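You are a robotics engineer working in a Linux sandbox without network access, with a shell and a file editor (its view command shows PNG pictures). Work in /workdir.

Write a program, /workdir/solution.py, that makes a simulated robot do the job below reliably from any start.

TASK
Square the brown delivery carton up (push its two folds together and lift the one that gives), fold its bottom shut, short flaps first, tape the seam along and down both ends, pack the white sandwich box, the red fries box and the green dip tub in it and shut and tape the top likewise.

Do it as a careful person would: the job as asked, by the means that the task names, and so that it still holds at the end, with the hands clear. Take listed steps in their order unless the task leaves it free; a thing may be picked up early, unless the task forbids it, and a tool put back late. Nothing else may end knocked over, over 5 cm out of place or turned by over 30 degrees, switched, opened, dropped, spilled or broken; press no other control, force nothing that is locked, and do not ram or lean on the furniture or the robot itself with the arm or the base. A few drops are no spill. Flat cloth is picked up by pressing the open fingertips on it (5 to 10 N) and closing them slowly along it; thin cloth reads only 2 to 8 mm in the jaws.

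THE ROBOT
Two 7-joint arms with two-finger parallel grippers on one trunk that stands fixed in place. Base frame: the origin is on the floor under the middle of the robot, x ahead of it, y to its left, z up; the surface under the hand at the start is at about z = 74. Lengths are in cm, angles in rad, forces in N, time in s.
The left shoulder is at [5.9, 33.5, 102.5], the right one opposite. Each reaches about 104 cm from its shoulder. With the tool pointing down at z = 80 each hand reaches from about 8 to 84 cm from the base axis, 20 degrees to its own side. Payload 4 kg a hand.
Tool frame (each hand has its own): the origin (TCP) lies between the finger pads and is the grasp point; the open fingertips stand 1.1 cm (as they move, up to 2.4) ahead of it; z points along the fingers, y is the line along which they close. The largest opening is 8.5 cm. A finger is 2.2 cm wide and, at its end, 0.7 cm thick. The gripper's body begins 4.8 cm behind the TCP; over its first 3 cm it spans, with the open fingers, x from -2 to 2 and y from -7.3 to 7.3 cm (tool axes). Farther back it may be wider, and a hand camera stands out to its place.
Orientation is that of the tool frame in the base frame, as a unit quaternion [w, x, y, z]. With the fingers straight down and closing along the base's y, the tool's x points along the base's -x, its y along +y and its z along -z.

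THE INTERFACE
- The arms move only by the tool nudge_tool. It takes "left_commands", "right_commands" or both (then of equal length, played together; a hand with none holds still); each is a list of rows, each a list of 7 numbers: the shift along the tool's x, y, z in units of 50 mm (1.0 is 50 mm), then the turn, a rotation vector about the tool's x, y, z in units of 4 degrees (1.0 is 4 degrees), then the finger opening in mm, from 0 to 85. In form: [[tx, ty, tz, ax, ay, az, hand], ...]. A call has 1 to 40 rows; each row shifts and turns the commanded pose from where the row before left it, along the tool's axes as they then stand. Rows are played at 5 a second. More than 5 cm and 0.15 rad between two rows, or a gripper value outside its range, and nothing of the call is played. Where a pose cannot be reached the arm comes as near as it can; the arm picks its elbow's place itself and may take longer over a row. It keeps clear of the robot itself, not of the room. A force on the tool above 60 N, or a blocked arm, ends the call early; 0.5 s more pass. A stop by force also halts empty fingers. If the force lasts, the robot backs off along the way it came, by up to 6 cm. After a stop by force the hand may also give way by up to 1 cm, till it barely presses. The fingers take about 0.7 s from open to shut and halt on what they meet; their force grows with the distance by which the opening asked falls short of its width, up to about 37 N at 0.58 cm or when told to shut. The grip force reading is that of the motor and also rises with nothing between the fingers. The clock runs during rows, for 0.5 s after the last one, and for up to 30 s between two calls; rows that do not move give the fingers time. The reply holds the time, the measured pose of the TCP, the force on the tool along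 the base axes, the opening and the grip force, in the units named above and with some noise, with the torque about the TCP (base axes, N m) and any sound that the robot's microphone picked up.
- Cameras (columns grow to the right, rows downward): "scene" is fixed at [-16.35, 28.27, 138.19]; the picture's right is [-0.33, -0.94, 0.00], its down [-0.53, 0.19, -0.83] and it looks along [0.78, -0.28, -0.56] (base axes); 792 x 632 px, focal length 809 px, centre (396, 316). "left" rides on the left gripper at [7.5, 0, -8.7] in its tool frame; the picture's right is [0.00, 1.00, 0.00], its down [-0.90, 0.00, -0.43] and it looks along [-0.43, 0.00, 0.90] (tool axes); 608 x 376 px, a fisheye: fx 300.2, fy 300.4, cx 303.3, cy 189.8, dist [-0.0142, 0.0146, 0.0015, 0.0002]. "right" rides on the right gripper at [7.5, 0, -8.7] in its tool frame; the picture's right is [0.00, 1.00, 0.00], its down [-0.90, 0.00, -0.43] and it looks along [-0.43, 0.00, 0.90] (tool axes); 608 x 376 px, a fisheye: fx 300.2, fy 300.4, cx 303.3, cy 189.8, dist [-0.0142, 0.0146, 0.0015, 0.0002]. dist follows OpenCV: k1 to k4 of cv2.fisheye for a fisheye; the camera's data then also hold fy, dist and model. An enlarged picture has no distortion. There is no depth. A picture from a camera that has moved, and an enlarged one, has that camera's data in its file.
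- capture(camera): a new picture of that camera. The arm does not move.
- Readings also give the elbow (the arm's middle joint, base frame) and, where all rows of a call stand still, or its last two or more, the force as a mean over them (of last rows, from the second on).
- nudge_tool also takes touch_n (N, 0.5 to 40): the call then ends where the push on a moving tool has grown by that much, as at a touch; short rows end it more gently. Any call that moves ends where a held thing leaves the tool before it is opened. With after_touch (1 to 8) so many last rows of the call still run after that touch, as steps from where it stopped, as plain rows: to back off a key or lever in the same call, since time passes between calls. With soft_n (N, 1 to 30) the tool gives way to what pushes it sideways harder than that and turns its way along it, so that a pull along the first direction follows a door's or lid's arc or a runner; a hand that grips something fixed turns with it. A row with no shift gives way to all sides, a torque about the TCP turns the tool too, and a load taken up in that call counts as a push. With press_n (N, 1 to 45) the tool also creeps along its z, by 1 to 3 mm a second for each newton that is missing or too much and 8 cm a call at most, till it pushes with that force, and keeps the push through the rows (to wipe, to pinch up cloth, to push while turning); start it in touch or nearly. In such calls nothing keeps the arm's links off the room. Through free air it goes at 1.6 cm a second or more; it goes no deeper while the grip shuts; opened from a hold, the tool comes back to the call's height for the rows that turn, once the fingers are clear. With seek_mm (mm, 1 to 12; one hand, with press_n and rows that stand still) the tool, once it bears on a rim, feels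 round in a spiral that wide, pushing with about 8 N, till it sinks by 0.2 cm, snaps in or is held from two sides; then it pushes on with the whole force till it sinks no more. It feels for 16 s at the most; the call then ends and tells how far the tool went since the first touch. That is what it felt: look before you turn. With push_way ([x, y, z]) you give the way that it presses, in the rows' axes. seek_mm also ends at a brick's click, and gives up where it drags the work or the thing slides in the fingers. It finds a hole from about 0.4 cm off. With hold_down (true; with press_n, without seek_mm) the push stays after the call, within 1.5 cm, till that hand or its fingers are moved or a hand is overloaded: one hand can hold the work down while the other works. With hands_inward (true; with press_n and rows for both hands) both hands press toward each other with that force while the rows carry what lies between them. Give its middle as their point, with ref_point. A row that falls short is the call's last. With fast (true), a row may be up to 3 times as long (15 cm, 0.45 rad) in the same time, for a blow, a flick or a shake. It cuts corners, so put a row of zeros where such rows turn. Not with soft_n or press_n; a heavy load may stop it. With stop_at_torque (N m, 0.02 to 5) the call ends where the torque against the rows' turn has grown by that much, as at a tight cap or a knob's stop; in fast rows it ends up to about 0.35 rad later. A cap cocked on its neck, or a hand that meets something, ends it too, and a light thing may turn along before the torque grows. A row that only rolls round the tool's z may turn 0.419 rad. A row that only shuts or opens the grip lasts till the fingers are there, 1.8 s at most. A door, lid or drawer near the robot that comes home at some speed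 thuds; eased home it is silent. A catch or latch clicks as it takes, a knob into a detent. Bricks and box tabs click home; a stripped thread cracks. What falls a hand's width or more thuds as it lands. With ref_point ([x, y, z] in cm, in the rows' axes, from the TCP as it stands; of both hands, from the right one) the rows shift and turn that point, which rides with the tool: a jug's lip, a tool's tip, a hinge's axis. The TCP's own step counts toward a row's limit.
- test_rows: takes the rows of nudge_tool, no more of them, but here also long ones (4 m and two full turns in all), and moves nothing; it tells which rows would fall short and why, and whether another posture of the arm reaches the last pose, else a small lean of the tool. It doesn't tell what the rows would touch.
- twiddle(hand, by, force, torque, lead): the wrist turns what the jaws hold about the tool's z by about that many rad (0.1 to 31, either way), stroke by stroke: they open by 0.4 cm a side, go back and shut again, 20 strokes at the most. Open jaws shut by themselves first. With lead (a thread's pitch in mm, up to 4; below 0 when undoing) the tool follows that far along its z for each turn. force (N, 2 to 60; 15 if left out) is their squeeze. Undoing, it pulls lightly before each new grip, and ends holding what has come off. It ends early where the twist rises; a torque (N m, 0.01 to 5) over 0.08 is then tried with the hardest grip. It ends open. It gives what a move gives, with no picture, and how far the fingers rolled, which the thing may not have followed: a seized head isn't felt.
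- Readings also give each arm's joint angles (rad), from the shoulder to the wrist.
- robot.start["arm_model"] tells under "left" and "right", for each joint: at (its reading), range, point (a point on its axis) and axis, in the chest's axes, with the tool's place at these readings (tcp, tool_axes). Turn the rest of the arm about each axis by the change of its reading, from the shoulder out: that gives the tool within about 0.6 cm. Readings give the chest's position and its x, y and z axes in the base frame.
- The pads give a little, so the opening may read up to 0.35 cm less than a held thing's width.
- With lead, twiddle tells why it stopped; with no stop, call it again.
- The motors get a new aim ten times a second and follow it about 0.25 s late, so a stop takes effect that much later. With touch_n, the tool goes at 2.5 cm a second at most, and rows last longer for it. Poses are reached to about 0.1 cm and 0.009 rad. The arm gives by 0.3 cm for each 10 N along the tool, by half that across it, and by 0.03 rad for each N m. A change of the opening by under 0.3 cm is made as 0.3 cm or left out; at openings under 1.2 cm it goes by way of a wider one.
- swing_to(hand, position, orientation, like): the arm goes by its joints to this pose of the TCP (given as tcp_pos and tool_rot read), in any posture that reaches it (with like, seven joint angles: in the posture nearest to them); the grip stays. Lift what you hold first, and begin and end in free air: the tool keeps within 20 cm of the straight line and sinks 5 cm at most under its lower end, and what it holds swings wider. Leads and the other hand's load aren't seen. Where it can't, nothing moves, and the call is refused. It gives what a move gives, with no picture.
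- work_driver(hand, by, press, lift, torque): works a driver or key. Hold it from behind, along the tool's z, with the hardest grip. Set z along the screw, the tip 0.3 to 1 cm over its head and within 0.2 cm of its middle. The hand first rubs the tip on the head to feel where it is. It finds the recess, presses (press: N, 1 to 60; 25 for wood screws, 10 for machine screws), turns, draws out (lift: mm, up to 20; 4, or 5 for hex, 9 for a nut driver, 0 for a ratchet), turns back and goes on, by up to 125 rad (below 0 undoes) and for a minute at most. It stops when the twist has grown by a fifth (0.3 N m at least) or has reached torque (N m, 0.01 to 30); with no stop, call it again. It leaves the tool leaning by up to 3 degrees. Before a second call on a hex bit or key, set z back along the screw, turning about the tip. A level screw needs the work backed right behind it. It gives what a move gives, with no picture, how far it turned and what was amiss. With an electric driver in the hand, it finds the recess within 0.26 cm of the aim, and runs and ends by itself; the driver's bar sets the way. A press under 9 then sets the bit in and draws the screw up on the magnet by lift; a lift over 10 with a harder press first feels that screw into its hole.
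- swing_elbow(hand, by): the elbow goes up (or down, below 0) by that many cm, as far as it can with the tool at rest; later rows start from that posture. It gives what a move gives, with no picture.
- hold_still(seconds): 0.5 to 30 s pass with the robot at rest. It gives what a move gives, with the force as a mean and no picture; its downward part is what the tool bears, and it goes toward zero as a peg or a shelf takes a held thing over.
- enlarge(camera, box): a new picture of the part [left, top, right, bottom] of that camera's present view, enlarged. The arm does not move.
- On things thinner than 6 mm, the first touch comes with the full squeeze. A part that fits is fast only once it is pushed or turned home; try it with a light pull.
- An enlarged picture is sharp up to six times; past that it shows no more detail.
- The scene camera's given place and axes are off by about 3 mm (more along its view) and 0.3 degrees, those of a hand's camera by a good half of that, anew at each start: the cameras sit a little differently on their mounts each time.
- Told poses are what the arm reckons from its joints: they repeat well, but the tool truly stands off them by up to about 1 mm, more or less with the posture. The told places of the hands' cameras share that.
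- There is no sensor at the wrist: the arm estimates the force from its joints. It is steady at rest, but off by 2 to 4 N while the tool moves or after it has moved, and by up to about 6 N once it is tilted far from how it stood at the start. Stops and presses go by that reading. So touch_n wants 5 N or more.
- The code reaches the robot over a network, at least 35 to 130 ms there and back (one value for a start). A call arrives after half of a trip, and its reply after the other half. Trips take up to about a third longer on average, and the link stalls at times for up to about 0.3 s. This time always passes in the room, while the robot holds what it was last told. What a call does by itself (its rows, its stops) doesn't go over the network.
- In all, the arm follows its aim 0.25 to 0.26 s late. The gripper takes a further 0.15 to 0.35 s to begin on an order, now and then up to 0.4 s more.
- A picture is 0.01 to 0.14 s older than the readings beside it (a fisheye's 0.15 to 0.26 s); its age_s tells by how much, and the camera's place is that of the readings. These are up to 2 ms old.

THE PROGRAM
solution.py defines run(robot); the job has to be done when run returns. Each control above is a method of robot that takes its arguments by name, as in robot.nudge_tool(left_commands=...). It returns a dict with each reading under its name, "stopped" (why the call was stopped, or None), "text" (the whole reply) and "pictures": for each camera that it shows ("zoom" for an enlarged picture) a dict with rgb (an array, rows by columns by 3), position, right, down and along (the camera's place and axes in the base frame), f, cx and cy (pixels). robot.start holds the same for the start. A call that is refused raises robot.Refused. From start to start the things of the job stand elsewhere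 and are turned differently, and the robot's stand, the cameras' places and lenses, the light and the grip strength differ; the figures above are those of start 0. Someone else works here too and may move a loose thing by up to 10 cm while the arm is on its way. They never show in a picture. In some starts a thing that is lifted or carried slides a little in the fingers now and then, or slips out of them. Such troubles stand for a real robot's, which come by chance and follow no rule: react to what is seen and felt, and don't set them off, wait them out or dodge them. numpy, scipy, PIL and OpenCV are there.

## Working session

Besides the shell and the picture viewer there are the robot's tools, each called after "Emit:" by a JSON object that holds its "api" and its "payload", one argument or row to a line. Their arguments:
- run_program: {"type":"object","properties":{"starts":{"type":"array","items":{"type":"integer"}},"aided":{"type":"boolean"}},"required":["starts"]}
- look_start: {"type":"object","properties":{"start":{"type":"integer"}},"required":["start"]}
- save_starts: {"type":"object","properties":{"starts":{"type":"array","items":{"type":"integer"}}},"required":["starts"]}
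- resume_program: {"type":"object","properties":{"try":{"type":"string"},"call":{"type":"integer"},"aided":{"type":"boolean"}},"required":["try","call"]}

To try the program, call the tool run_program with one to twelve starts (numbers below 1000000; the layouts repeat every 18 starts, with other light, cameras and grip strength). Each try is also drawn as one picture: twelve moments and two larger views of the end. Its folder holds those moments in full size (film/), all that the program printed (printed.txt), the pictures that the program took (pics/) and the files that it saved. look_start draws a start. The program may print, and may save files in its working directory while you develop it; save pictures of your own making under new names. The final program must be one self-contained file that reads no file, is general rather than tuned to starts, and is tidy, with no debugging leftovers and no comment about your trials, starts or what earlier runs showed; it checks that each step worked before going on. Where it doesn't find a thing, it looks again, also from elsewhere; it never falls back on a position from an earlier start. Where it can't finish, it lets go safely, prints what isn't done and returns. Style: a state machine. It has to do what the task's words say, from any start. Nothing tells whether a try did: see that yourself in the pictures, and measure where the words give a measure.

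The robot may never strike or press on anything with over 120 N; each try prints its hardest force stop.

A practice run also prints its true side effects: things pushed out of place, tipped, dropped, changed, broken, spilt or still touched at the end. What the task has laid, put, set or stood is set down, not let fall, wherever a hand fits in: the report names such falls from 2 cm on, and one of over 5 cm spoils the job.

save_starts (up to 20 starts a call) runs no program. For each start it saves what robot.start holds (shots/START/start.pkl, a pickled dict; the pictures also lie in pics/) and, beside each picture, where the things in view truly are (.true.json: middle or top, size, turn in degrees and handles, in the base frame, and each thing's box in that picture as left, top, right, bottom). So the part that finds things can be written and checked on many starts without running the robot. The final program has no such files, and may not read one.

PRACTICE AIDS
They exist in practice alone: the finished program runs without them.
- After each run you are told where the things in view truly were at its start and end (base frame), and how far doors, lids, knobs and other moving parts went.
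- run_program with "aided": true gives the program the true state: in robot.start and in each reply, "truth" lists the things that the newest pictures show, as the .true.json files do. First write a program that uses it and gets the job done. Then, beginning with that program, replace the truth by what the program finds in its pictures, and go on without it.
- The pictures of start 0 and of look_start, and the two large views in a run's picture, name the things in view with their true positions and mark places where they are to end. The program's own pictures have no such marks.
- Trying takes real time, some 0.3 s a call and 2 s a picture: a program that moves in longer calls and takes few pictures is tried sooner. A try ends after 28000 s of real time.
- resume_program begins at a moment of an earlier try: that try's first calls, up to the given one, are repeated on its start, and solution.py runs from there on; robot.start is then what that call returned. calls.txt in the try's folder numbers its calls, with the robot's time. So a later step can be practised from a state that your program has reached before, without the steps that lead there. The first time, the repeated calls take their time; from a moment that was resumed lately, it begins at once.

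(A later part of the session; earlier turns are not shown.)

View /workdir/tmp/all0.png

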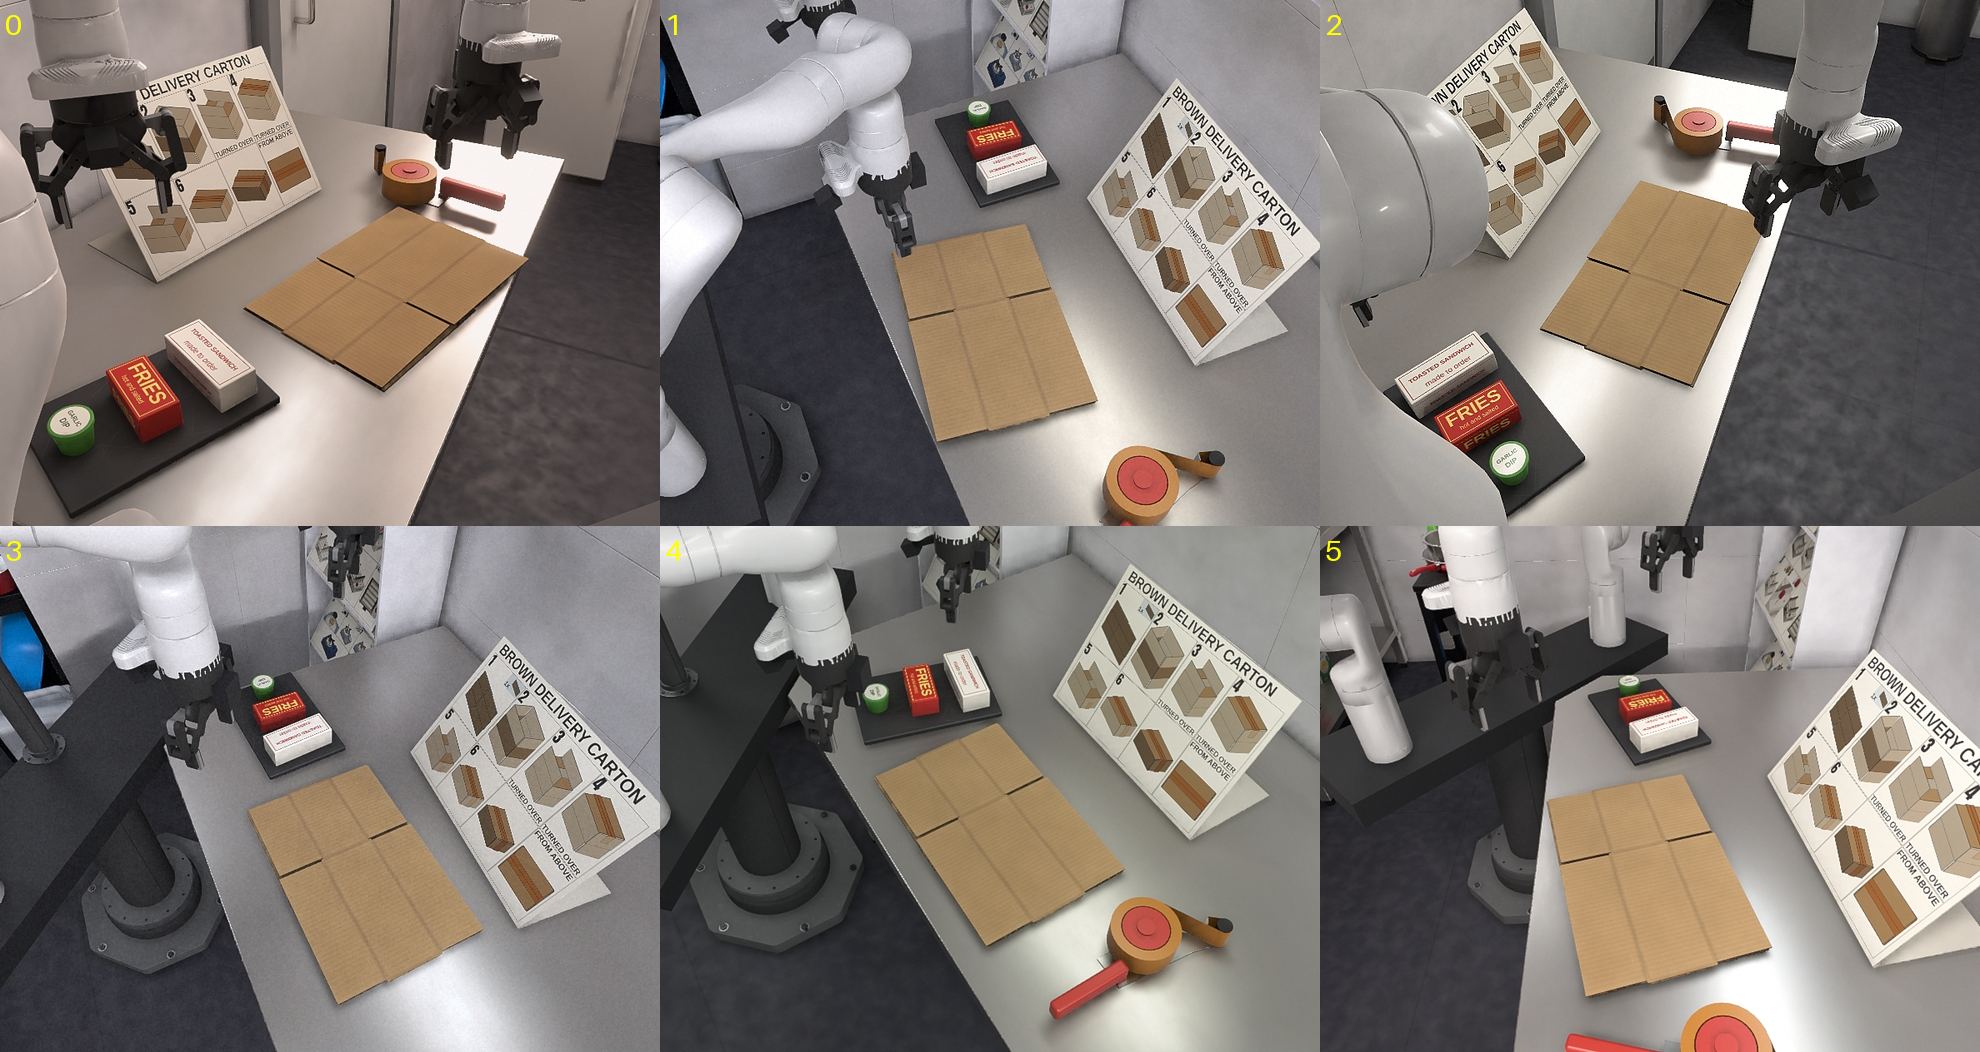

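View /workdir/tmp/all1.png

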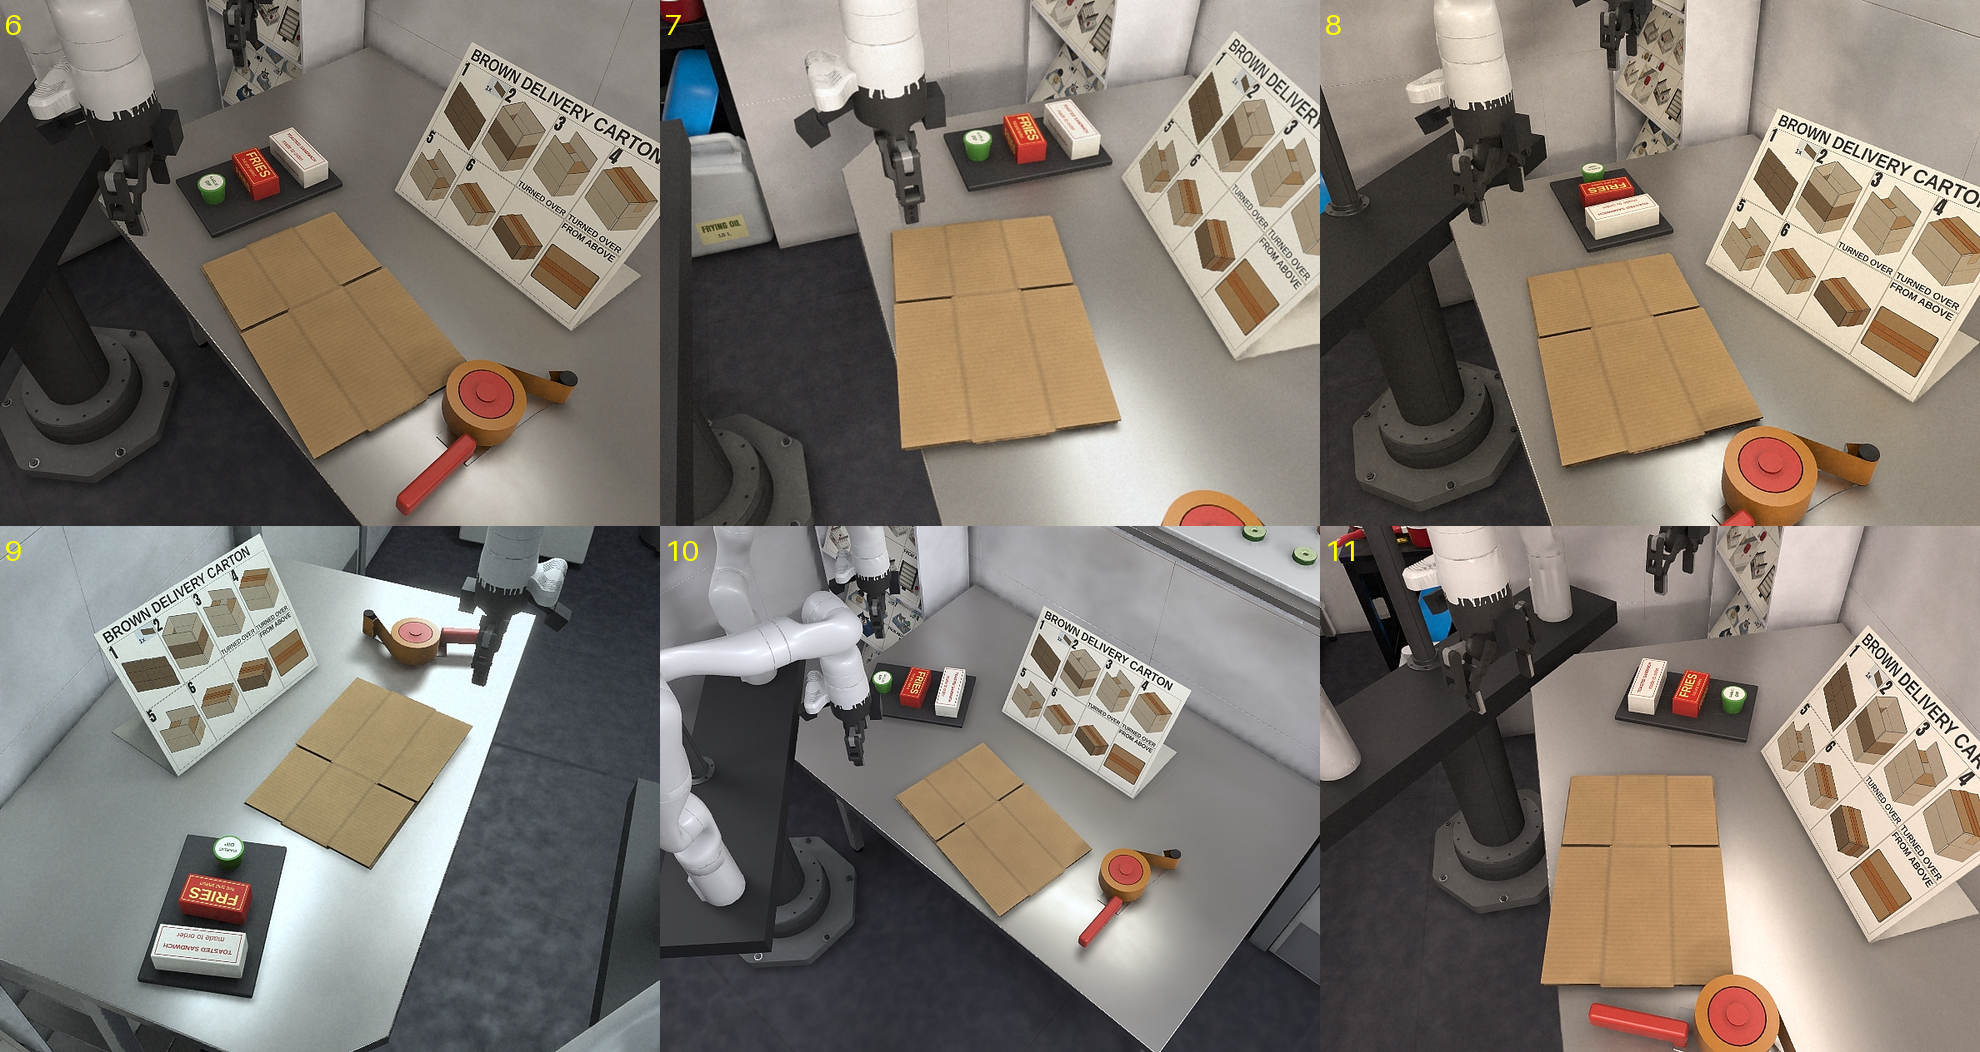

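View /workdir/tmp/all2.png

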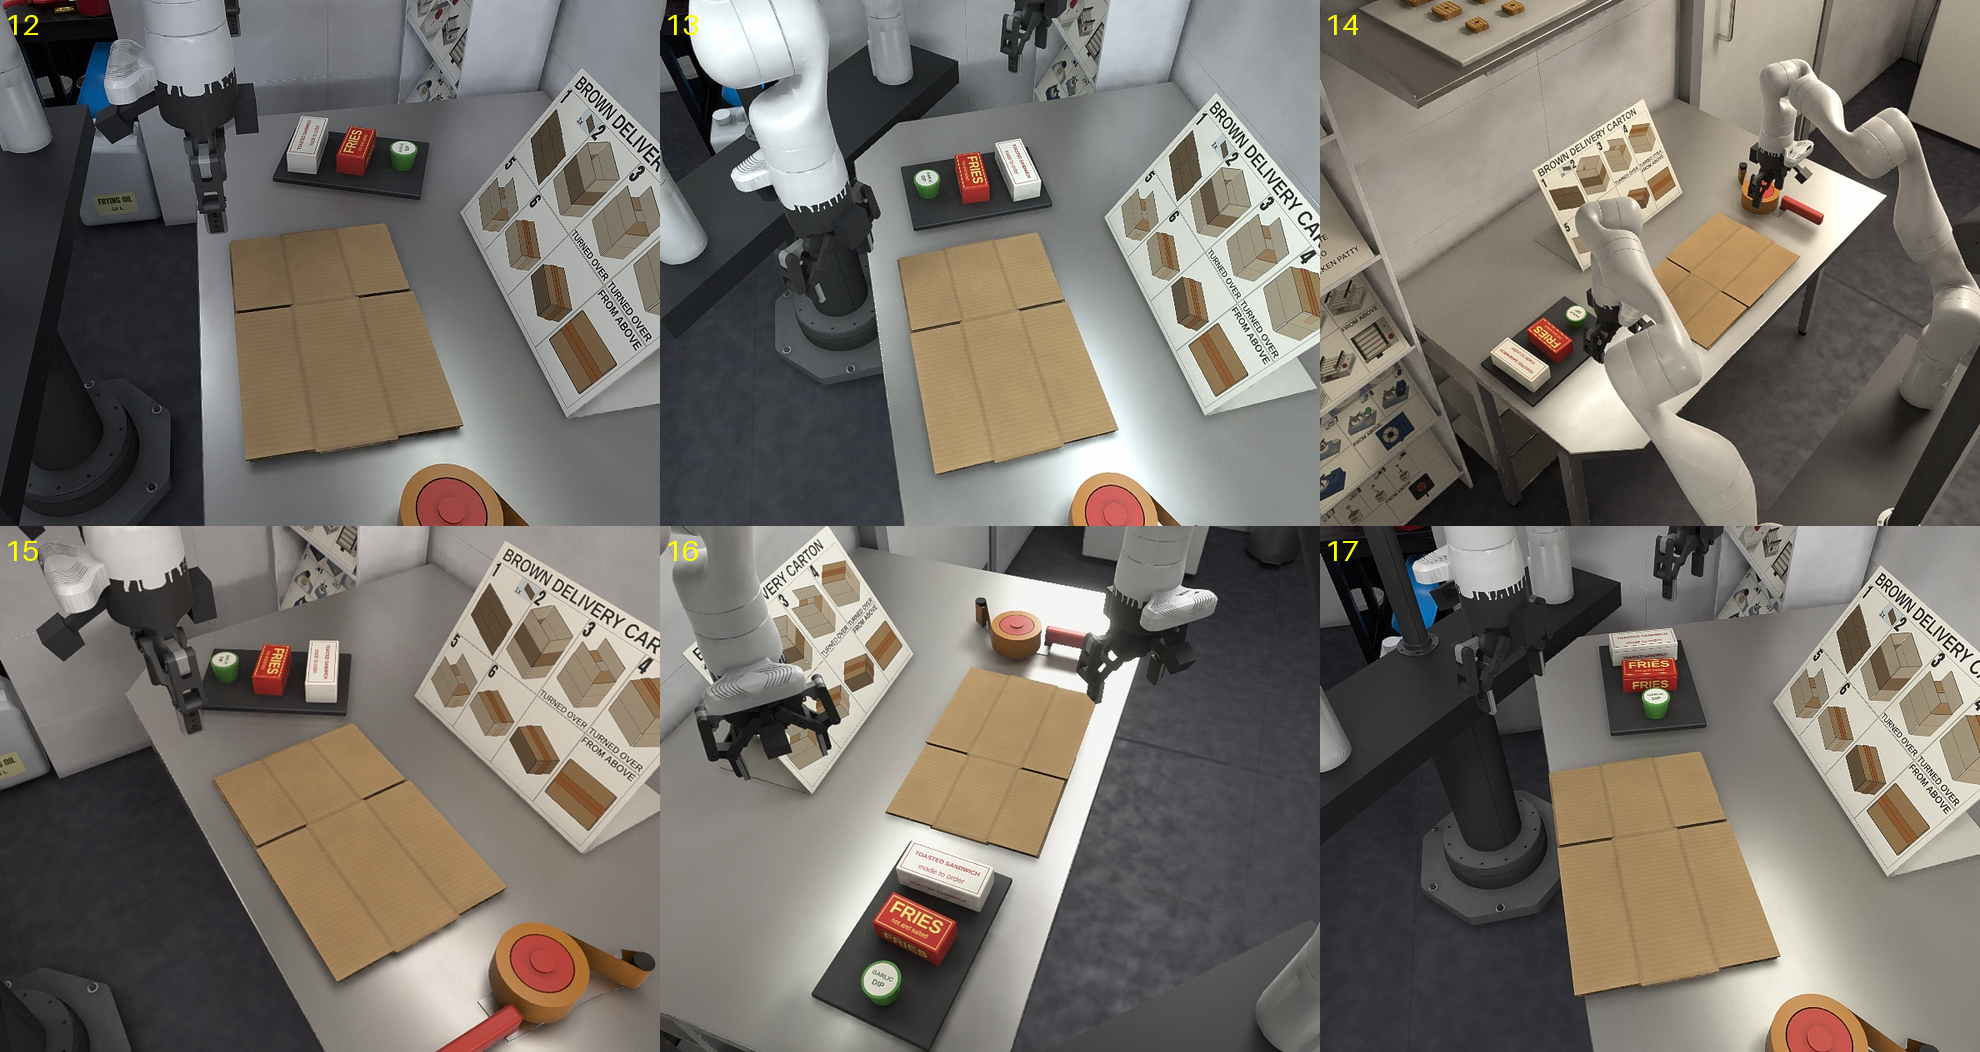

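```bash
cd /workdir; cat > solution.py <<'EOF'
import numpy as np, json
from PIL import Image
def run(robot):
    print([a for a in dir(robot) if not a.startswith('_')])
    for t in robot.start.get('truth',[]): print(t)
    for box in ([480,30,792,380],[520,40,700,230],[600,100,792,300],[480,150,660,330],[560,220,760,380],[450,420,720,610],[570,440,700,530],[250,230,570,520]):
        r=robot.enlarge(camera='scene',box=box)
        print(r['text'])
        print({k:(v if k!='rgb' else v.shape) for k,v in r['pictures']['zoom'].items()})
    r=robot.nudge_tool(right_commands=[[0,0,0,0,0,0,85]])
    print(r['text']); print(r.keys(), r['pictures'].keys())
    r=robot.hold_still(seconds=0.5)
    print(r['text']); print(r.keys())
    r=robot.test_rows(right_commands=[[0,0,1,0,0,0,85],[-20,0,1,0,0,0,85]])
    print(r)
    r=robot.capture(camera='left')
    print(r['text']); print(r.keys())
EOF
```

```text
(no output)
```

Emit:
{"api": "run_program", "payload": {
  "starts": [4],
  "aided": true
}}

```text
start 4: the program ran to its end; ended at 3 s after 12 calls; force stops 0; side effects: none; picture: runs/002_start4/film.png
truly, at the start (base frame, cm): brown delivery carton middle [60.8, -13.4, 74.2], turned -45.0 degrees; white sandwich box middle [53.7, 12.1, 77.3], turned -58.0 degrees; brown delivery carton inside top [57.7, -16.6, 82.8], turned -45.0 degrees; red fries box middle [45.5, 7.3, 77.2], turned -63.0 degrees; green dip tub middle [37.7, 2.8, 77.1], turned -60.0 degrees; black order board middle [45.9, 7.6, 74.6], turned -60.0 degrees; brown delivery carton left top flap middle [64.7, -4.6, 74.9], turned to 0.0 degrees (shut 90.0, open 0.0); brown delivery carton left wall middle [58.3, -11.0, 74.9], turned to 2.0 degrees (shut 90.0, open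 0.0); brown delivery carton left bottom flap middle [52.0, -17.3, 74.9], turned to 0.0 degrees (shut 90.0, open 0.0); brown delivery carton front bottom flap middle [54.2, -20.1, 74.2], turned to 0.0 degrees (shut 90.0, open 0.0); brown delivery carton front top flap middle [67.4, -6.8, 74.2], turned to 0.0 degrees (shut 90.0, open 0.0); brown delivery carton back bottom flap middle [66.2, -32.1, 75.2], turned to 0.0 degrees (shut 90.0, open 0.0); brown delivery carton right bottom flap middle [68.9, -34.3, 74.5], turned to -0.0 degrees (shut 90.0, open 0.0); brown delivery carton back wall middle [72.8, -25.5, 75.2], turned to 178.0 degrees (shut 90.0, open 0.0); brown delivery carton right wall middle [75.3, -28.0, 74.5], turned to 2.0 degrees (shut 90.0, open 0.0); carton leaflet middle [93.0, 6.7, 87.3], turned -45.0 degrees
truly, at the end (base frame, cm): brown delivery carton middle [60.8, -13.4, 74.2], turned -45.0 degrees; white sandwich box middle [53.7, 12.1, 77.3], turned -58.0 degrees; brown delivery carton inside top [57.7, -16.6, 82.8], turned -45.0 degrees; red fries box middle [45.5, 7.3, 77.2], turned -63.0 degrees; green dip tub middle [37.7, 2.8, 77.1], turned -60.0 degrees; black order board middle [45.9, 7.6, 74.6], turned -60.0 degrees; brown delivery carton left top flap middle [64.7, -4.6, 74.9], turned to 0.0 degrees (shut 90.0, open 0.0); brown delivery carton left wall middle [58.3, -11.0, 74.9], turned to 2.0 degrees (shut 90.0, open 0.0); brown delivery carton left bottom flap middle [52.0, -17.3, 74.9], turned to 0.0 degrees (shut 90.0, open 0.0); brown delivery carton front bottom flap middle [54.2, -20.1, 74.2], turned to 0.0 degrees (shut 90.0, open 0.0); brown delivery carton front top flap middle [67.4, -6.8, 74.2], turned to 0.0 degrees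 (shut 90.0, open 0.0); brown delivery carton back bottom flap middle [66.2, -32.1, 75.2], turned to 0.0 degrees (shut 90.0, open 0.0); brown delivery carton right bottom flap middle [68.9, -34.3, 74.5], turned to -0.0 degrees (shut 90.0, open 0.0); brown delivery carton back wall middle [72.8, -25.5, 75.2], turned to 178.0 degrees (shut 90.0, open 0.0); brown delivery carton right wall middle [75.3, -28.0, 74.5], turned to 2.0 degrees (shut 90.0, open 0.0); carton leaflet middle [93.0, 6.7, 87.3], turned -45.0 degrees
truly, parts that move: brown delivery carton left top flap turns from 90 (shut) to 0 (open) degrees: 0 at the start, 0 to 0 on the way, 0 at the end; brown delivery carton left wall turns from 90 (shut) to 0 (open) degrees: 2 at the start, 2 to 2 on the way, 2 at the end; brown delivery carton left bottom flap turns from 90 (shut) to 0 (open) degrees: 0 at the start, 0 to 0 on the way, 0 at the end; brown delivery carton front bottom flap turns from 90 (shut) to 0 (open) degrees: 0 at the start, 0 to 0 on the way, 0 at the end; brown delivery carton front top flap turns from 90 (shut) to 0 (open) degrees: 0 at the start, 0 to 0 on the way, 0 at the end; brown delivery carton back bottom flap turns from 90 (shut) to 0 (open) degrees: 0 at the start, 0 to 0 on the way, 0 at the end; brown delivery carton right bottom flap turns from 90 (shut) to 0 (open) degrees: -0 at the start, -0 to -0 on the way, -0 at the end; brown delivery carton back wall turns from 90 (shut) to 0 (open) degrees: 178 at the start, 178 to 178 on the way, 178 at the end
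.0, 'tilt': 0, 'foot_top_z': [75.2, 79.2]}, {'name': 'green dip tub', 'centre': [37.7, 2.8, 77.1], 'size': [5.2, 5.2, 3.8], 'yaw': -60.0, 'tilt': 0, 'foot_top_z': [75.2, 79.0]}, {'name': 'black order board', 'centre': [45.9, 7.6, 74.6], 'size': [18.0, 28.0, 1.2], 'yaw': -60.0, 'tilt': 0, 'foot_top_z': [74.0, 75.2]}, {'name': 'brown delivery carton left top flap', 'centre': [64.7, -4.6, 74.9], 'handles': [[67.1, -2.1, 74.9]], 'moves': 'turns', 'axis': [-0.71, 0.71, -0.03], 'pivot': [61.6, -7.7, 74.9], 'now': 0.0, 'shut_open': [90.0, 0.0]}, {'name': 'brown delivery carton left wall', 'centre': [58.3, -11.0, 74.9], 'moves': 'turns', 'axis': [-0.71, -0.71, 0.0], 'pivot': [64.3, -17.0, 75.0], 'now': 2.0, 'shut_open': [90.0, 0.0]}, {'name': 'brown delivery carton left bottom flap', 'centre': [52.0, -17.3, 74.9], 'handles': [[51.4, -21.7, 75.0]], 'moves': 'turns', 'axis': [0.71, -0.71, 0.03], 'pivot': [55.0, -14.3, 74.9], 'now': 0.0, 'shut_open': [90.0, 0.0]}, {'name': 'brown delivery carton front bottom flap', 'centre': [54.2, -20.1, 74.2], 'handles': [[49.0, -19.8, 74.2]], 'moves': 'turns', 'axis': [-0.71, 0.71, 0.0], 'pivot': [57.2, -17.0, 74.2], 'now': 0.0, 'shut_open': [90.0, 0.0]}, {'name': 'brown delivery carton front top flap', 'centre': [67.4, -6.8, 74.2], 'handles': [[69.9, -4.4, 74.2]], 'moves': 'turns', 'axis': [0.71, -0.71, 0.0], 'pivot': [64.4, -9.9, 74.2], 'now': 0.0, 'shut_open': [90.0, 0.0]}, {'name': 'brown delivery carton back bottom flap', 'centre': [66.2, -32.1, 75.2], 'handles': [[66.5, -37.3, 75.2]], 'moves': 'turns', 'axis': [0.71, -0.71, 0.0], 'pivot': [69.2, -29.0, 75.2], 'now': 0.0, 'shut_open': [90.0, 0.0]}, {'name': 'brown delivery carton right bottom flap', 'centre': [68.9, -34.3, 74.5], 'handles': [[64.6, -34.8, 74.4]], 'moves': 'turns', 'axis': [-0.71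, 0.71, -0.03], 'pivot': [72.0, -31.3, 74.5], 'now': -0.0, 'shut_open': [90.0, 0.0]}, {'name': 'brown delivery carton back wall', 'centre': [72.8, -25.5, 75.2], 'moves': 'turns', 'axis': [-0.71, -0.71, 0.0], 'pivot': [81.3, -34.0, 75.0], 'now': 178.0, 'shut_open': [90.0, 0.0]}, {'name': 'brown delivery carton right wall', 'centre': [75.3, -28.0, 74.5], 'moves': 'turns', 'axis': [-0.71, -0.71, 0.0], 'pivot': [69.3, -21.9, 74.3], 'now': 2.0, 'shut_open': [90.0, 0.0]}, {'name': 'carton leaflet', 'centre': [93.0, 6.7, 87.3], 'size': [42.0, 19.3, 26.5], 'yaw': -45.0, 'tilt': 0, 'foot_top_z': [74.0, 100.5]}], 'pictures': {}}
taken
dict_keys(['stopped', 'text', 'taken', 'truth', 'pictures'])
```

```bash
cd /workdir; ls runs/002_start4 runs/002_start4/*; cut -c1-400 runs/002_start4/printed.txt | grep -v "^{'name" | head -120; cat runs/002_start4/calls.txt
```

```text
runs/002_start4/calls.txt
runs/002_start4/film.png
runs/002_start4/printed.txt
runs/002_start4/solution.py

runs/002_start4:
calls.txt
film
film.png
pics
printed.txt
solution.py

runs/002_start4/film:
00_0s.png
01_0s.png
02_0s.png
03_0s.png
04_0s.png
05_0s.png
06_3s.png
07_3s.png
08_3s.png
09_3s.png
10_3s.png
11_3s.png

runs/002_start4/pics:
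000_left.json
000_left.png
000_right.json
000_right.png
000_scene.json
000_scene.png
001_zoom.json
001_zoom.png
002_zoom.json
002_zoom.png
003_zoom.json
003_zoom.png
004_zoom.json
004_zoom.png
005_zoom.json
005_zoom.png
006_zoom.json
006_zoom.png
007_zoom.json
007_zoom.png
008_zoom.json
008_zoom.png
012_left.json
012_left.png
['Refused', 'start']
1.81 times; it has an f, cx and cy of its own
{'position': array([ 83.39, -93.22, 178.31]), 'right': array([0.9719, 0.2352, 0.    ]), 'down': array([ 0.1831, -0.7565, -0.6278]), 'along': array([-0.1477,  0.6102, -0.7784]), 'f': 1567.7, 'cx': 76.9, 'cy': 516.4, 'age_s': 0.078, 'rgb': (632, 792, 3)}
3.33 times; it has an f, cx and cy of its own
{'position': array([ 83.39, -93.22, 178.31]), 'right': array([0.9719, 0.2352, 0.    ]), 'down': array([ 0.1831, -0.7565, -0.6278]), 'along': array([-0.1477,  0.6102, -0.7784]), 'f': 2887.9, 'cx': -315.8, 'cy': 918.1, 'age_s': 0.088, 'rgb': (632, 792, 3)}
3.16 times; it has an f, cx and cy of its own
{'position': array([ 83.39, -93.22, 178.31]), 'right': array([0.9719, 0.2352, 0.    ]), 'down': array([ 0.1831, -0.7565, -0.6278]), 'along': array([-0.1477,  0.6102, -0.7784]), 'f': 2743.5, 'cx': -459.4, 'cy': 682.6, 'age_s': 0.111, 'rgb': (632, 792, 3)}
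3.51 times; it has an f, cx and cy of its own
{'position': array([ 83.39, -93.22, 178.31]), 'right': array([0.9719, 0.2352, 0.    ]), 'down': array([ 0.1831, -0.7565, -0.6278]), 'along': array([-0.1477,  0.6102, -0.7784]), 'f': 3048.4, 'cx': -214.9, 'cy': 582.8, 'age_s': 0.111, 'rgb': (632, 792, 3)}
3.95 times; it has an f, cx and cy of its own
{'position': array([ 83.39, -93.22, 178.31]), 'right': array([0.9719, 0.2352, 0.    ]), 'down': array([ 0.1831, -0.7565, -0.6278]), 'along': array([-0.1477,  0.6102, -0.7784]), 'f': 3429.4, 'cx': -646.8, 'cy': 379.2, 'age_s': 0.091, 'rgb': (632, 792, 3)}
2.93 times; it has an f, cx and cy of its own
{'position': array([ 83.39, -93.22, 178.31]), 'right': array([0.9719, 0.2352, 0.    ]), 'down': array([ 0.1831, -0.7565, -0.6278]), 'along': array([-0.1477,  0.6102, -0.7784]), 'f': 2546.7, 'cx': -158.4, 'cy': -267.7, 'age_s': 0.081, 'rgb': (632, 792, 3)}
6.09 times; it has an f, cx and cy of its own
{'position': array([ 83.39, -93.22, 178.31]), 'right': array([0.9719, 0.2352, 0.    ]), 'down': array([ 0.1831, -0.7565, -0.6278]), 'along': array([-0.1477,  0.6102, -0.7784]), 'f': 5289.4, 'cx': -1060.1, 'cy': -713.6, 'age_s': 0.104, 'rgb': (632, 792, 3)}
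2.18 times; it has an f, cx and cy of its own
{'position': array([ 83.39, -93.22, 178.31]), 'right': array([0.9719, 0.2352, 0.    ]), 'down': array([ 0.1831, -0.7565, -0.6278]), 'along': array([-0.1477,  0.6102, -0.7784]), 'f': 1892.1, 'cx': 365.5, 'cy': 187.4, 'age_s': 0.104, 'rgb': (632, 792, 3)}
time_s: 1.5
left_tcp_pos: [53.43, 9.75, 98.25]
left_tool_rot: [0.001, 0.001, 1.0, 0.0]
left_ft_force: [0.1, 0.0, -0.1]
left_mean force: [0.03, -0.03, 0.01]
left_moment: [0.01, 0.02, 0.0]
left_width: 8.51
left_finger_force: 0.1
left_joint angles: [0.106, 0.654, -0.651, 1.271, 0.389, 1.34, 2.4]
left_elbow: [31.18, 30.99, 136.1]
right_tcp_pos: [46.38, -28.38, 104.02]
right_tool_rot: [0.001, 0.001, 1.0, 0.0]
right_ft_force: [-0.3, 0.7, 0.1]
right_mean force: [-0.26, 0.6, 0.27]
right_moment: [-0.11, -0.03, -0.01]
right_width: 8.51
right_finger_force: 0.1
right_joint angles: [-0.724, 0.642, -1.457, 1.564, 0.639, 1.508, 2.389]
right_elbow: [23.69, -50.22, 136.59]
right joints allow a turn about the tool's z of: [6.109, -1.047]
chest position: [-0.0, -0.01, 102.49]
chest axes: [[1.0, 0.0, 0.0], [0.0, 1.0, 0.0], [0.0, 0.0, 1.0]]
dict_keys(['stopped', 'text', 'time_s', 'left_tcp_pos', 'left_tool_rot', 'left_ft_force', 'left_mean force', 'left_moment', 'left_width', 'left_finger_force', 'left_joint angles', 'left_elbow', 'right_tcp_pos', 'right_tool_rot', 'right_ft_force', 'right_mean force', 'right_moment', 'right_width', 'right_finger_force', 'right_joint angles', 'right_elbow', "right joints allow a turn about the tool's
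time_s: 2.6
left_tcp_pos: [53.43, 9.76, 98.25]
left_tool_rot: [0.001, 0.001, 1.0, -0.001]
left_ft_force: [0.1, -0.1, 0.0]
left_mean force: [0.01, -0.02, 0.03]
left_moment: [0.02, 0.02, 0.0]
left_width: 8.51
left_finger_force: 0.2
left_joint angles: [0.106, 0.654, -0.651, 1.271, 0.389, 1.34, 2.4]
left_elbow: [31.18, 30.99, 136.1]
right_tcp_pos: [46.38, -28.38, 104.02]
right_tool_rot: [0.001, 0.001, 1.0, 0.0]
right_ft_force: [-0.2, 0.6, 0.1]
right_mean force: [-0.3, 0.61, 0.27]
right_moment: [-0.09, -0.04, -0.02]
right_width: 8.51
right_finger_force: 0.2
right_joint angles: [-0.724, 0.642, -1.457, 1.564, 0.639, 1.508, 2.389]
right_elbow: [23.69, -50.22, 136.59]
chest position: [-0.0, -0.01, 102.49]
chest axes: [[1.0, 0.0, 0.0], [0.0, 1.0, 0.0], [0.0, 0.0, 1.0]]
dict_keys(['stopped', 'text', 'time_s', 'left_tcp_pos', 'left_tool_rot', 'left_ft_force', 'left_mean force', 'left_moment', 'left_width', 'left_finger_force', 'left_joint angles', 'left_elbow', 'right_tcp_pos', 'right_tool_rot', 'right_ft_force', 'right_mean force', 'right_moment', 'right_width', 'right_finger_force', 'right_joint angles', 'right_elbow', 'chest position', 'chest axes', 'truth', 'p
{'stopped': None, 'text': 'right hand would fall short: row 2 (row 2: joint 4, 7 at its end (1 is at the shoulder); short by 71.7 cm and 0.0 rad; no clear posture reaches the last pose from here)', 'right hand would fall short': 'row 2 (row 2: joint 4, 7 at its end (1 is at the shoulder); short by 71.7 cm and 0.0 rad; no clear posture reaches the last pose from here)', 'truth': [{'name': 'brown de
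taken
dict_keys(['stopped', 'text', 'taken', 'truth', 'pictures'])
1 0.1 s enlarge
2 0.2 s enlarge
3 0.3 s enlarge
4 0.4 s enlarge
5 0.5 s enlarge
6 0.6 s enlarge
7 0.7 s enlarge
8 0.8 s enlarge
9 1.5 s nudge_tool
10 2.6 s hold_still
11 2.7 s test_rows
12 2.8 s capture
```

View /workdir/runs/002_start4/pics/001_zoom.png

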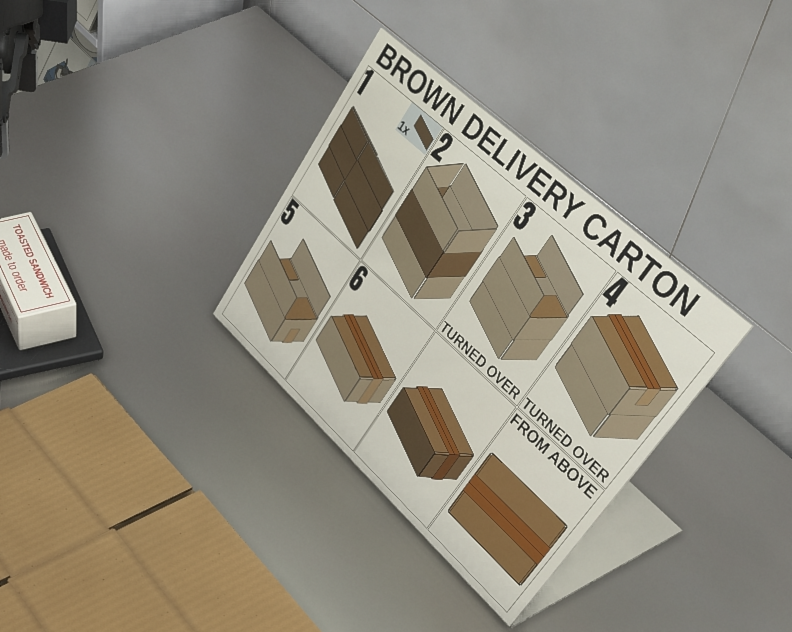

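View /workdir/runs/002_start4/pics/006_zoom.png

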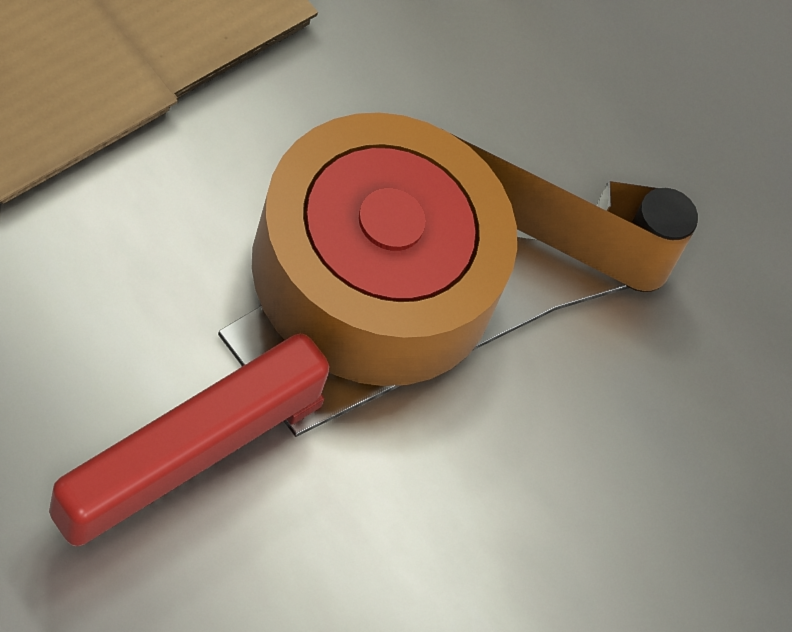

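View /workdir/runs/002_start4/pics/007_zoom.png

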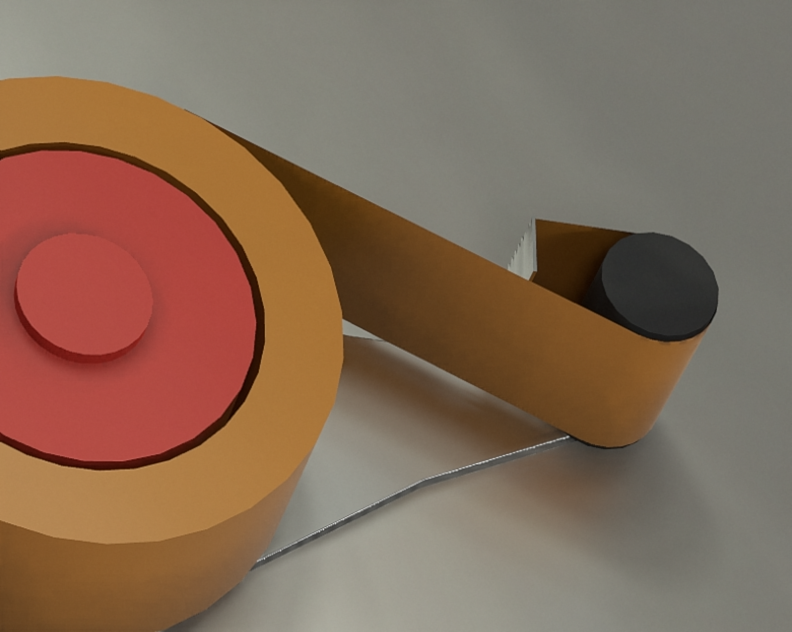

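View /workdir/runs/002_start4/film.png

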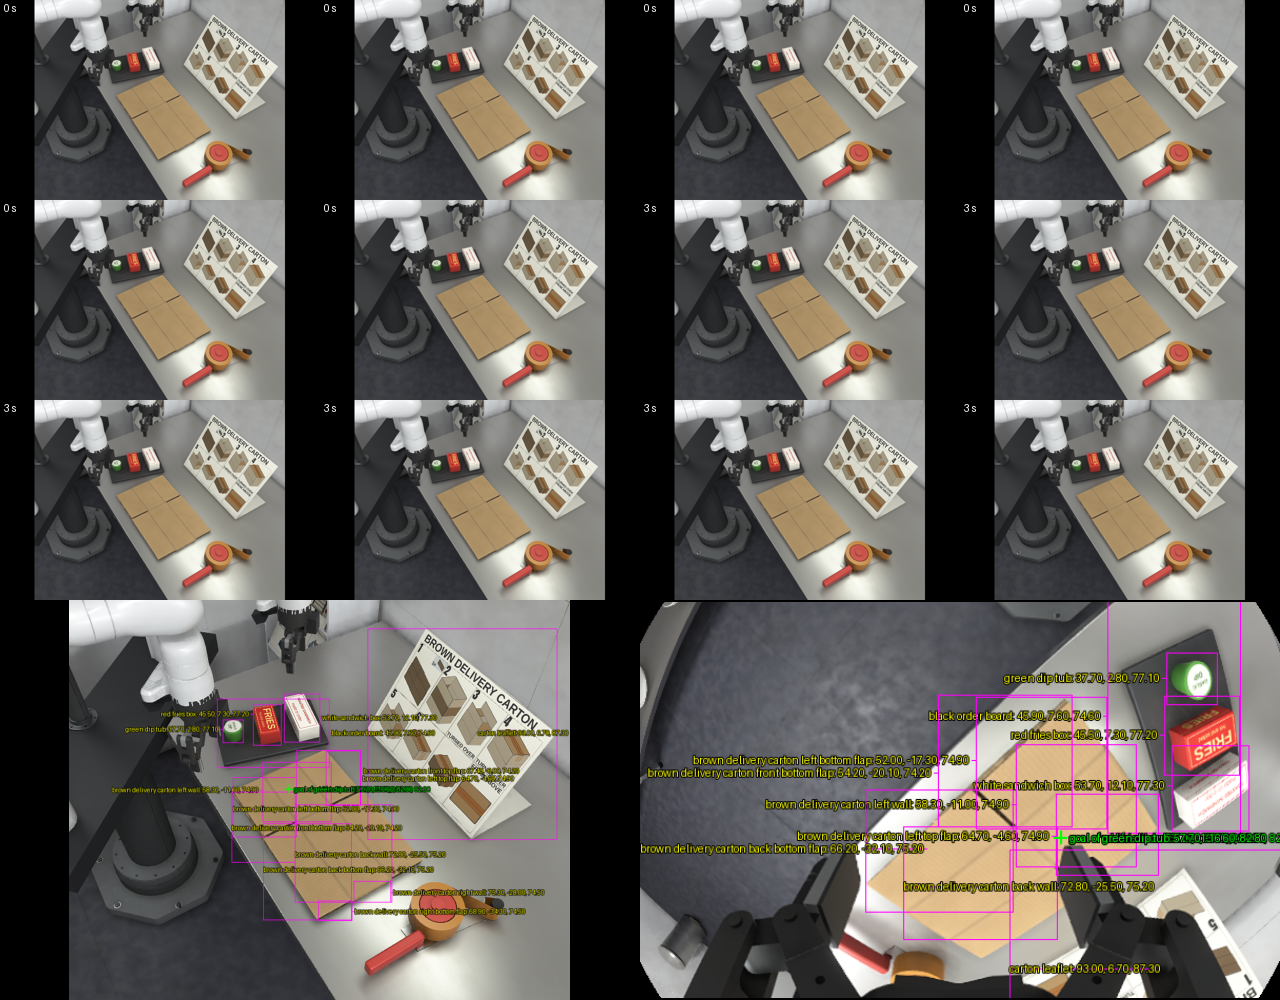

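```bash
mkdir -p /workdir/dev; cd /workdir
cat > mk.sh <<'EOF'
#!/bin/bash
cd /workdir; cat dev/lib.py $(for a in "$@"; do echo dev/$a.py; done) > solution.py; python3 -m py_compile solution.py
EOF
chmod +x mk.sh
cat > dev/lib.py <<'EOF'
import numpy as np, json, time
import cv2
from scipy.spatial.transform import Rotation as Rot, Slerp
np.set_printoptions(precision=2, suppress=True, linewidth=160)
UP = np.array([0., 0., 1.])
LOGF = open('log.txt', 'w')
def log(*a):
    print(*a, file=LOGF); LOGF.flush()
def unit(v):
    v = np.asarray(v, float); return v / np.linalg.norm(v)
def rot(axis, deg):
    return Rot.from_rotvec(unit(axis) * np.radians(deg)).as_matrix()
def frame(z, x=None, y=None):
    z = unit(z)
    if x is not None:
        x = unit(np.asarray(x, float) - np.dot(x, z) * z); y = np.cross(z, x)
    else:
        y = unit(np.asarray(y, float) - np.dot(y, z) * z); x = np.cross(y, z)
    return np.column_stack([x, y, z])
def q2m(q): return Rot.from_quat([q[1], q[2], q[3], q[0]]).as_matrix()
def m2q(R):
    q = Rot.from_matrix(R).as_quat(); return [float(q[3]), float(q[0]), float(q[1]), float(q[2])]
def ang(Ra, Rb): return np.linalg.norm(Rot.from_matrix(Ra.T @ Rb).as_rotvec())

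class Bot:
    def __init__(s, robot):
        s.r = robot; s.last = robot.start; s.truth = {}; s.n = 0
        s.cmd = {}; s.grip = {}
        s.take(robot.start)
        if 'left_tcp_pos' not in robot.start:
            s.take(robot.hold_still(seconds=0.5))
        for h in ('left', 'right'):
            s.sync(h); s.grip[h] = min(85., max(0., s.last[h + '_width'] * 10))
    def take(s, r):
        if 'left_tcp_pos' in r: s.last = r
        for t in r.get('truth', []) or []: s.truth[t['name'].replace('brown delivery carton', 'C')] = t
        return r
    def pose(s, h): return np.array(s.last[h + '_tcp_pos'], float), q2m(s.last[h + '_tool_rot'])
    def force(s, h): return np.array(s.last[h + '_ft_force'], float)
    def sync(s, h): s.cmd[h] = s.pose(h)
    def report(s, tag='', hands=('left', 'right')):
        o = f"[{s.n}] t={s.last['time_s']} {tag}"
        for h in hands:
            p, R = s.pose(h)
            o += f" | {h[0]} p{p} e{p - s.cmd[h][0]} a{np.degrees(ang(R, s.cmd[h][1])):.1f} F{s.force(h)} M{np.array(s.last[h+'_moment'])} w{s.last[h + '_width']}"
        if s.last.get('stopped'): o += ' STOP ' + str(s.last['stopped'])
        for k in s.last:
            if 'sound' in k or 'hear' in k: o += f' {k}:{s.last[k]}'
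        log(o)
    def move(s, left=None, right=None, step=3.0, turn=8.0, tag='', hold=0, **kw):
        """each hand: list of (p, R[, grip]); both lists of equal length"""
        ways = {h: w for h, w in (('left', left), ('right', right)) if w is not None}
        for h in ways:
            if isinstance(ways[h], tuple): ways[h] = [ways[h]]
        n = max(len(w) for w in ways.values())
        seq = {h: [] for h in ways}
        cur = {h: (*s.cmd[h], s.grip[h]) for h in ways}
        for i in range(n):
            goal = {}
            k = 1
            for h, w in ways.items():
                g = w[min(i, len(w) - 1)]
                p = cur[h][0] if g[0] is None else np.asarray(g[0], float)
                R = cur[h][1] if g[1] is None else g[1]
                goal[h] = (p, R, g[2] if len(g) > 2 else cur[h][2])
                k = max(k, int(np.ceil(np.linalg.norm(p - cur[h][0]) / step - 1e-6)), int(np.ceil(np.degrees(ang(cur[h][1], R)) / turn - 1e-6)))
            for h in ways:
                p0, R0, _ = cur[h]; p1, R1, g = goal[h]
                rv = Rot.from_matrix(R0.T @ R1).as_rotvec()
                for j in range(1, k + 1):
                    seq[h].append((p0 + (p1 - p0) * j / k, R0 @ Rot.from_rotvec(rv * j / k).as_matrix(), g))
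                cur[h] = goal[h]
        for h in ways: seq[h] += [seq[h][-1]] * hold
        total = len(next(iter(seq.values())))
        for a in range(0, total, 40):
            args = dict(kw)
            for h in ways:
                p, R = s.cmd[h]; rows = []
                for p1, R1, g in seq[h][a:a + 40]:
                    rows.append([float(v) for v in (*(R.T @ (p1 - p) / 5), *(Rot.from_matrix(R.T @ R1).as_rotvec() / np.radians(4)), g)])
                    p, R = p1, R1
                s.cmd[h] = (p, R); s.grip[h] = g
                args[h + '_commands'] = rows
            r = s.take(s.r.nudge_tool(**args)); s.n += 1
            s.report(tag, ways)
            extra = [l for l in r['text'].split('\n') if not l.startswith(('time_s', 'left_', 'right_', 'chest', 'left joints', 'right joints'))]
            if extra: log('   +', extra)
            if r['stopped'] or 'press_n' in kw or 'soft_n' in kw:
                for h in ways: s.sync(h)
            if r['stopped']: break
        return r
    def swing(s, h, p, R, like=None):
        kw = {} if like is None else dict(like=[float(x) for x in like])
        r = s.take(s.r.swing_to(hand=h, position=[float(x) for x in p], orientation=m2q(R), **kw)); s.n += 1
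        s.cmd[h] = (np.array(p, float), R); s.report('swing', [h]); s.sync(h)
        log('   q', s.last[h + '_joint angles'])
        return r
    def wait(s, t=0.5, tag='wait'):
        r = s.take(s.r.hold_still(seconds=t)); s.n += 1; s.report(tag); return r
    def cap(s, cam='scene'):
        r = s.take(s.r.capture(camera=cam)); s.n += 1; log(f'[{s.n}] capture', cam); return r['pictures'][cam]
    def zoom(s, cam, box):
        r = s.take(s.r.enlarge(camera=cam, box=[int(x) for x in box])); s.n += 1; log(f'[{s.n}] zoom', cam); return r['pictures']['zoom']
    def state(s):
        o = ''
        for k, t in s.truth.items():
            if 'now' in t: o += f" {''.join(w[0] if w != 'back' else 'K' for w in k.split()[1:])}={t['now']}"
        c = s.truth.get('C')
        if c: o += f" C={c['centre']} yaw={c.get('yaw')} tilt={c.get('tilt')}"
        log('   truth', o)
EOF
cat > dev/exp1.py <<'EOF'
def run(robot):
    b = Bot(robot)
    c = b.truth['C']; O = np.array(c['centre']); O[2] = 74.
    a = np.radians(c['yaw']); u = np.array([np.cos(a), np.sin(a), 0]); v = np.cross(UP, u)
    P = lambda x, y, z: O + x * u + y * v + z * UP
    # fingers open, spread along the fold; camera on the outer side
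    Rl = frame(-UP, x=-u); Rr = frame(-UP, x=u)
    log(robot.start['left_joint angles'], robot.start['right_joint angles'])
    b.swing('left', P(-15, 0, 25), Rl)
    b.swing('right', P(32, 0, 25), Rr)
    log(b.last.keys())
    b.move(left=(P(-15, 0, 5), Rl, 60), right=(P(32, 0, 5), Rr, 60))
    b.cap('left'); b.cap('right')
    b.move(left=(P(-15, 0, 0), Rl), step=0.3, touch_n=6)
    b.move(right=(P(32, 0, 0), Rr), step=0.3, touch_n=6)
    zl = b.pose('left')[0][2] - 74; zr = b.pose('right')[0][2] - 74
    b.move(left=(P(-15, 0, zl + .3), Rl), right=(P(32, 0, zr + .3), Rr))
    b.move(left=(P(-13.4, 0, zl + .3), Rl), right=(P(30.6, 0, zr + .3), Rr), step=.5)
    b.cap(); b.state()
    for x in (30.3, 30.0, 29.7, 29.4):
        b.move(right=(P(x, 0, zr + .3), Rr), step=.5); b.report(); b.state()
    b.cap(); b.state()
    for t in (10, 15, 20, 30, 45, 60, 75, 90):
        th = np.radians(t)
        b.move(right=(P(12 + 16.6 * np.cos(th) + 1.0, 0, zr + 17 * np.sin(th) - 2.0 * min(1, t / 30)), Rr), step=.7, tag=str(t)); b.report()
        if t in (20, 45, 90): b.cap()
        b.state()
    b.move(right=(P(18, 0, 17), Rr), step=.7)
    b.cap(); b.state()
    b.wait(3); b.cap(); b.state()
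EOF
./mk.sh exp1
```

```text
(no output)
```

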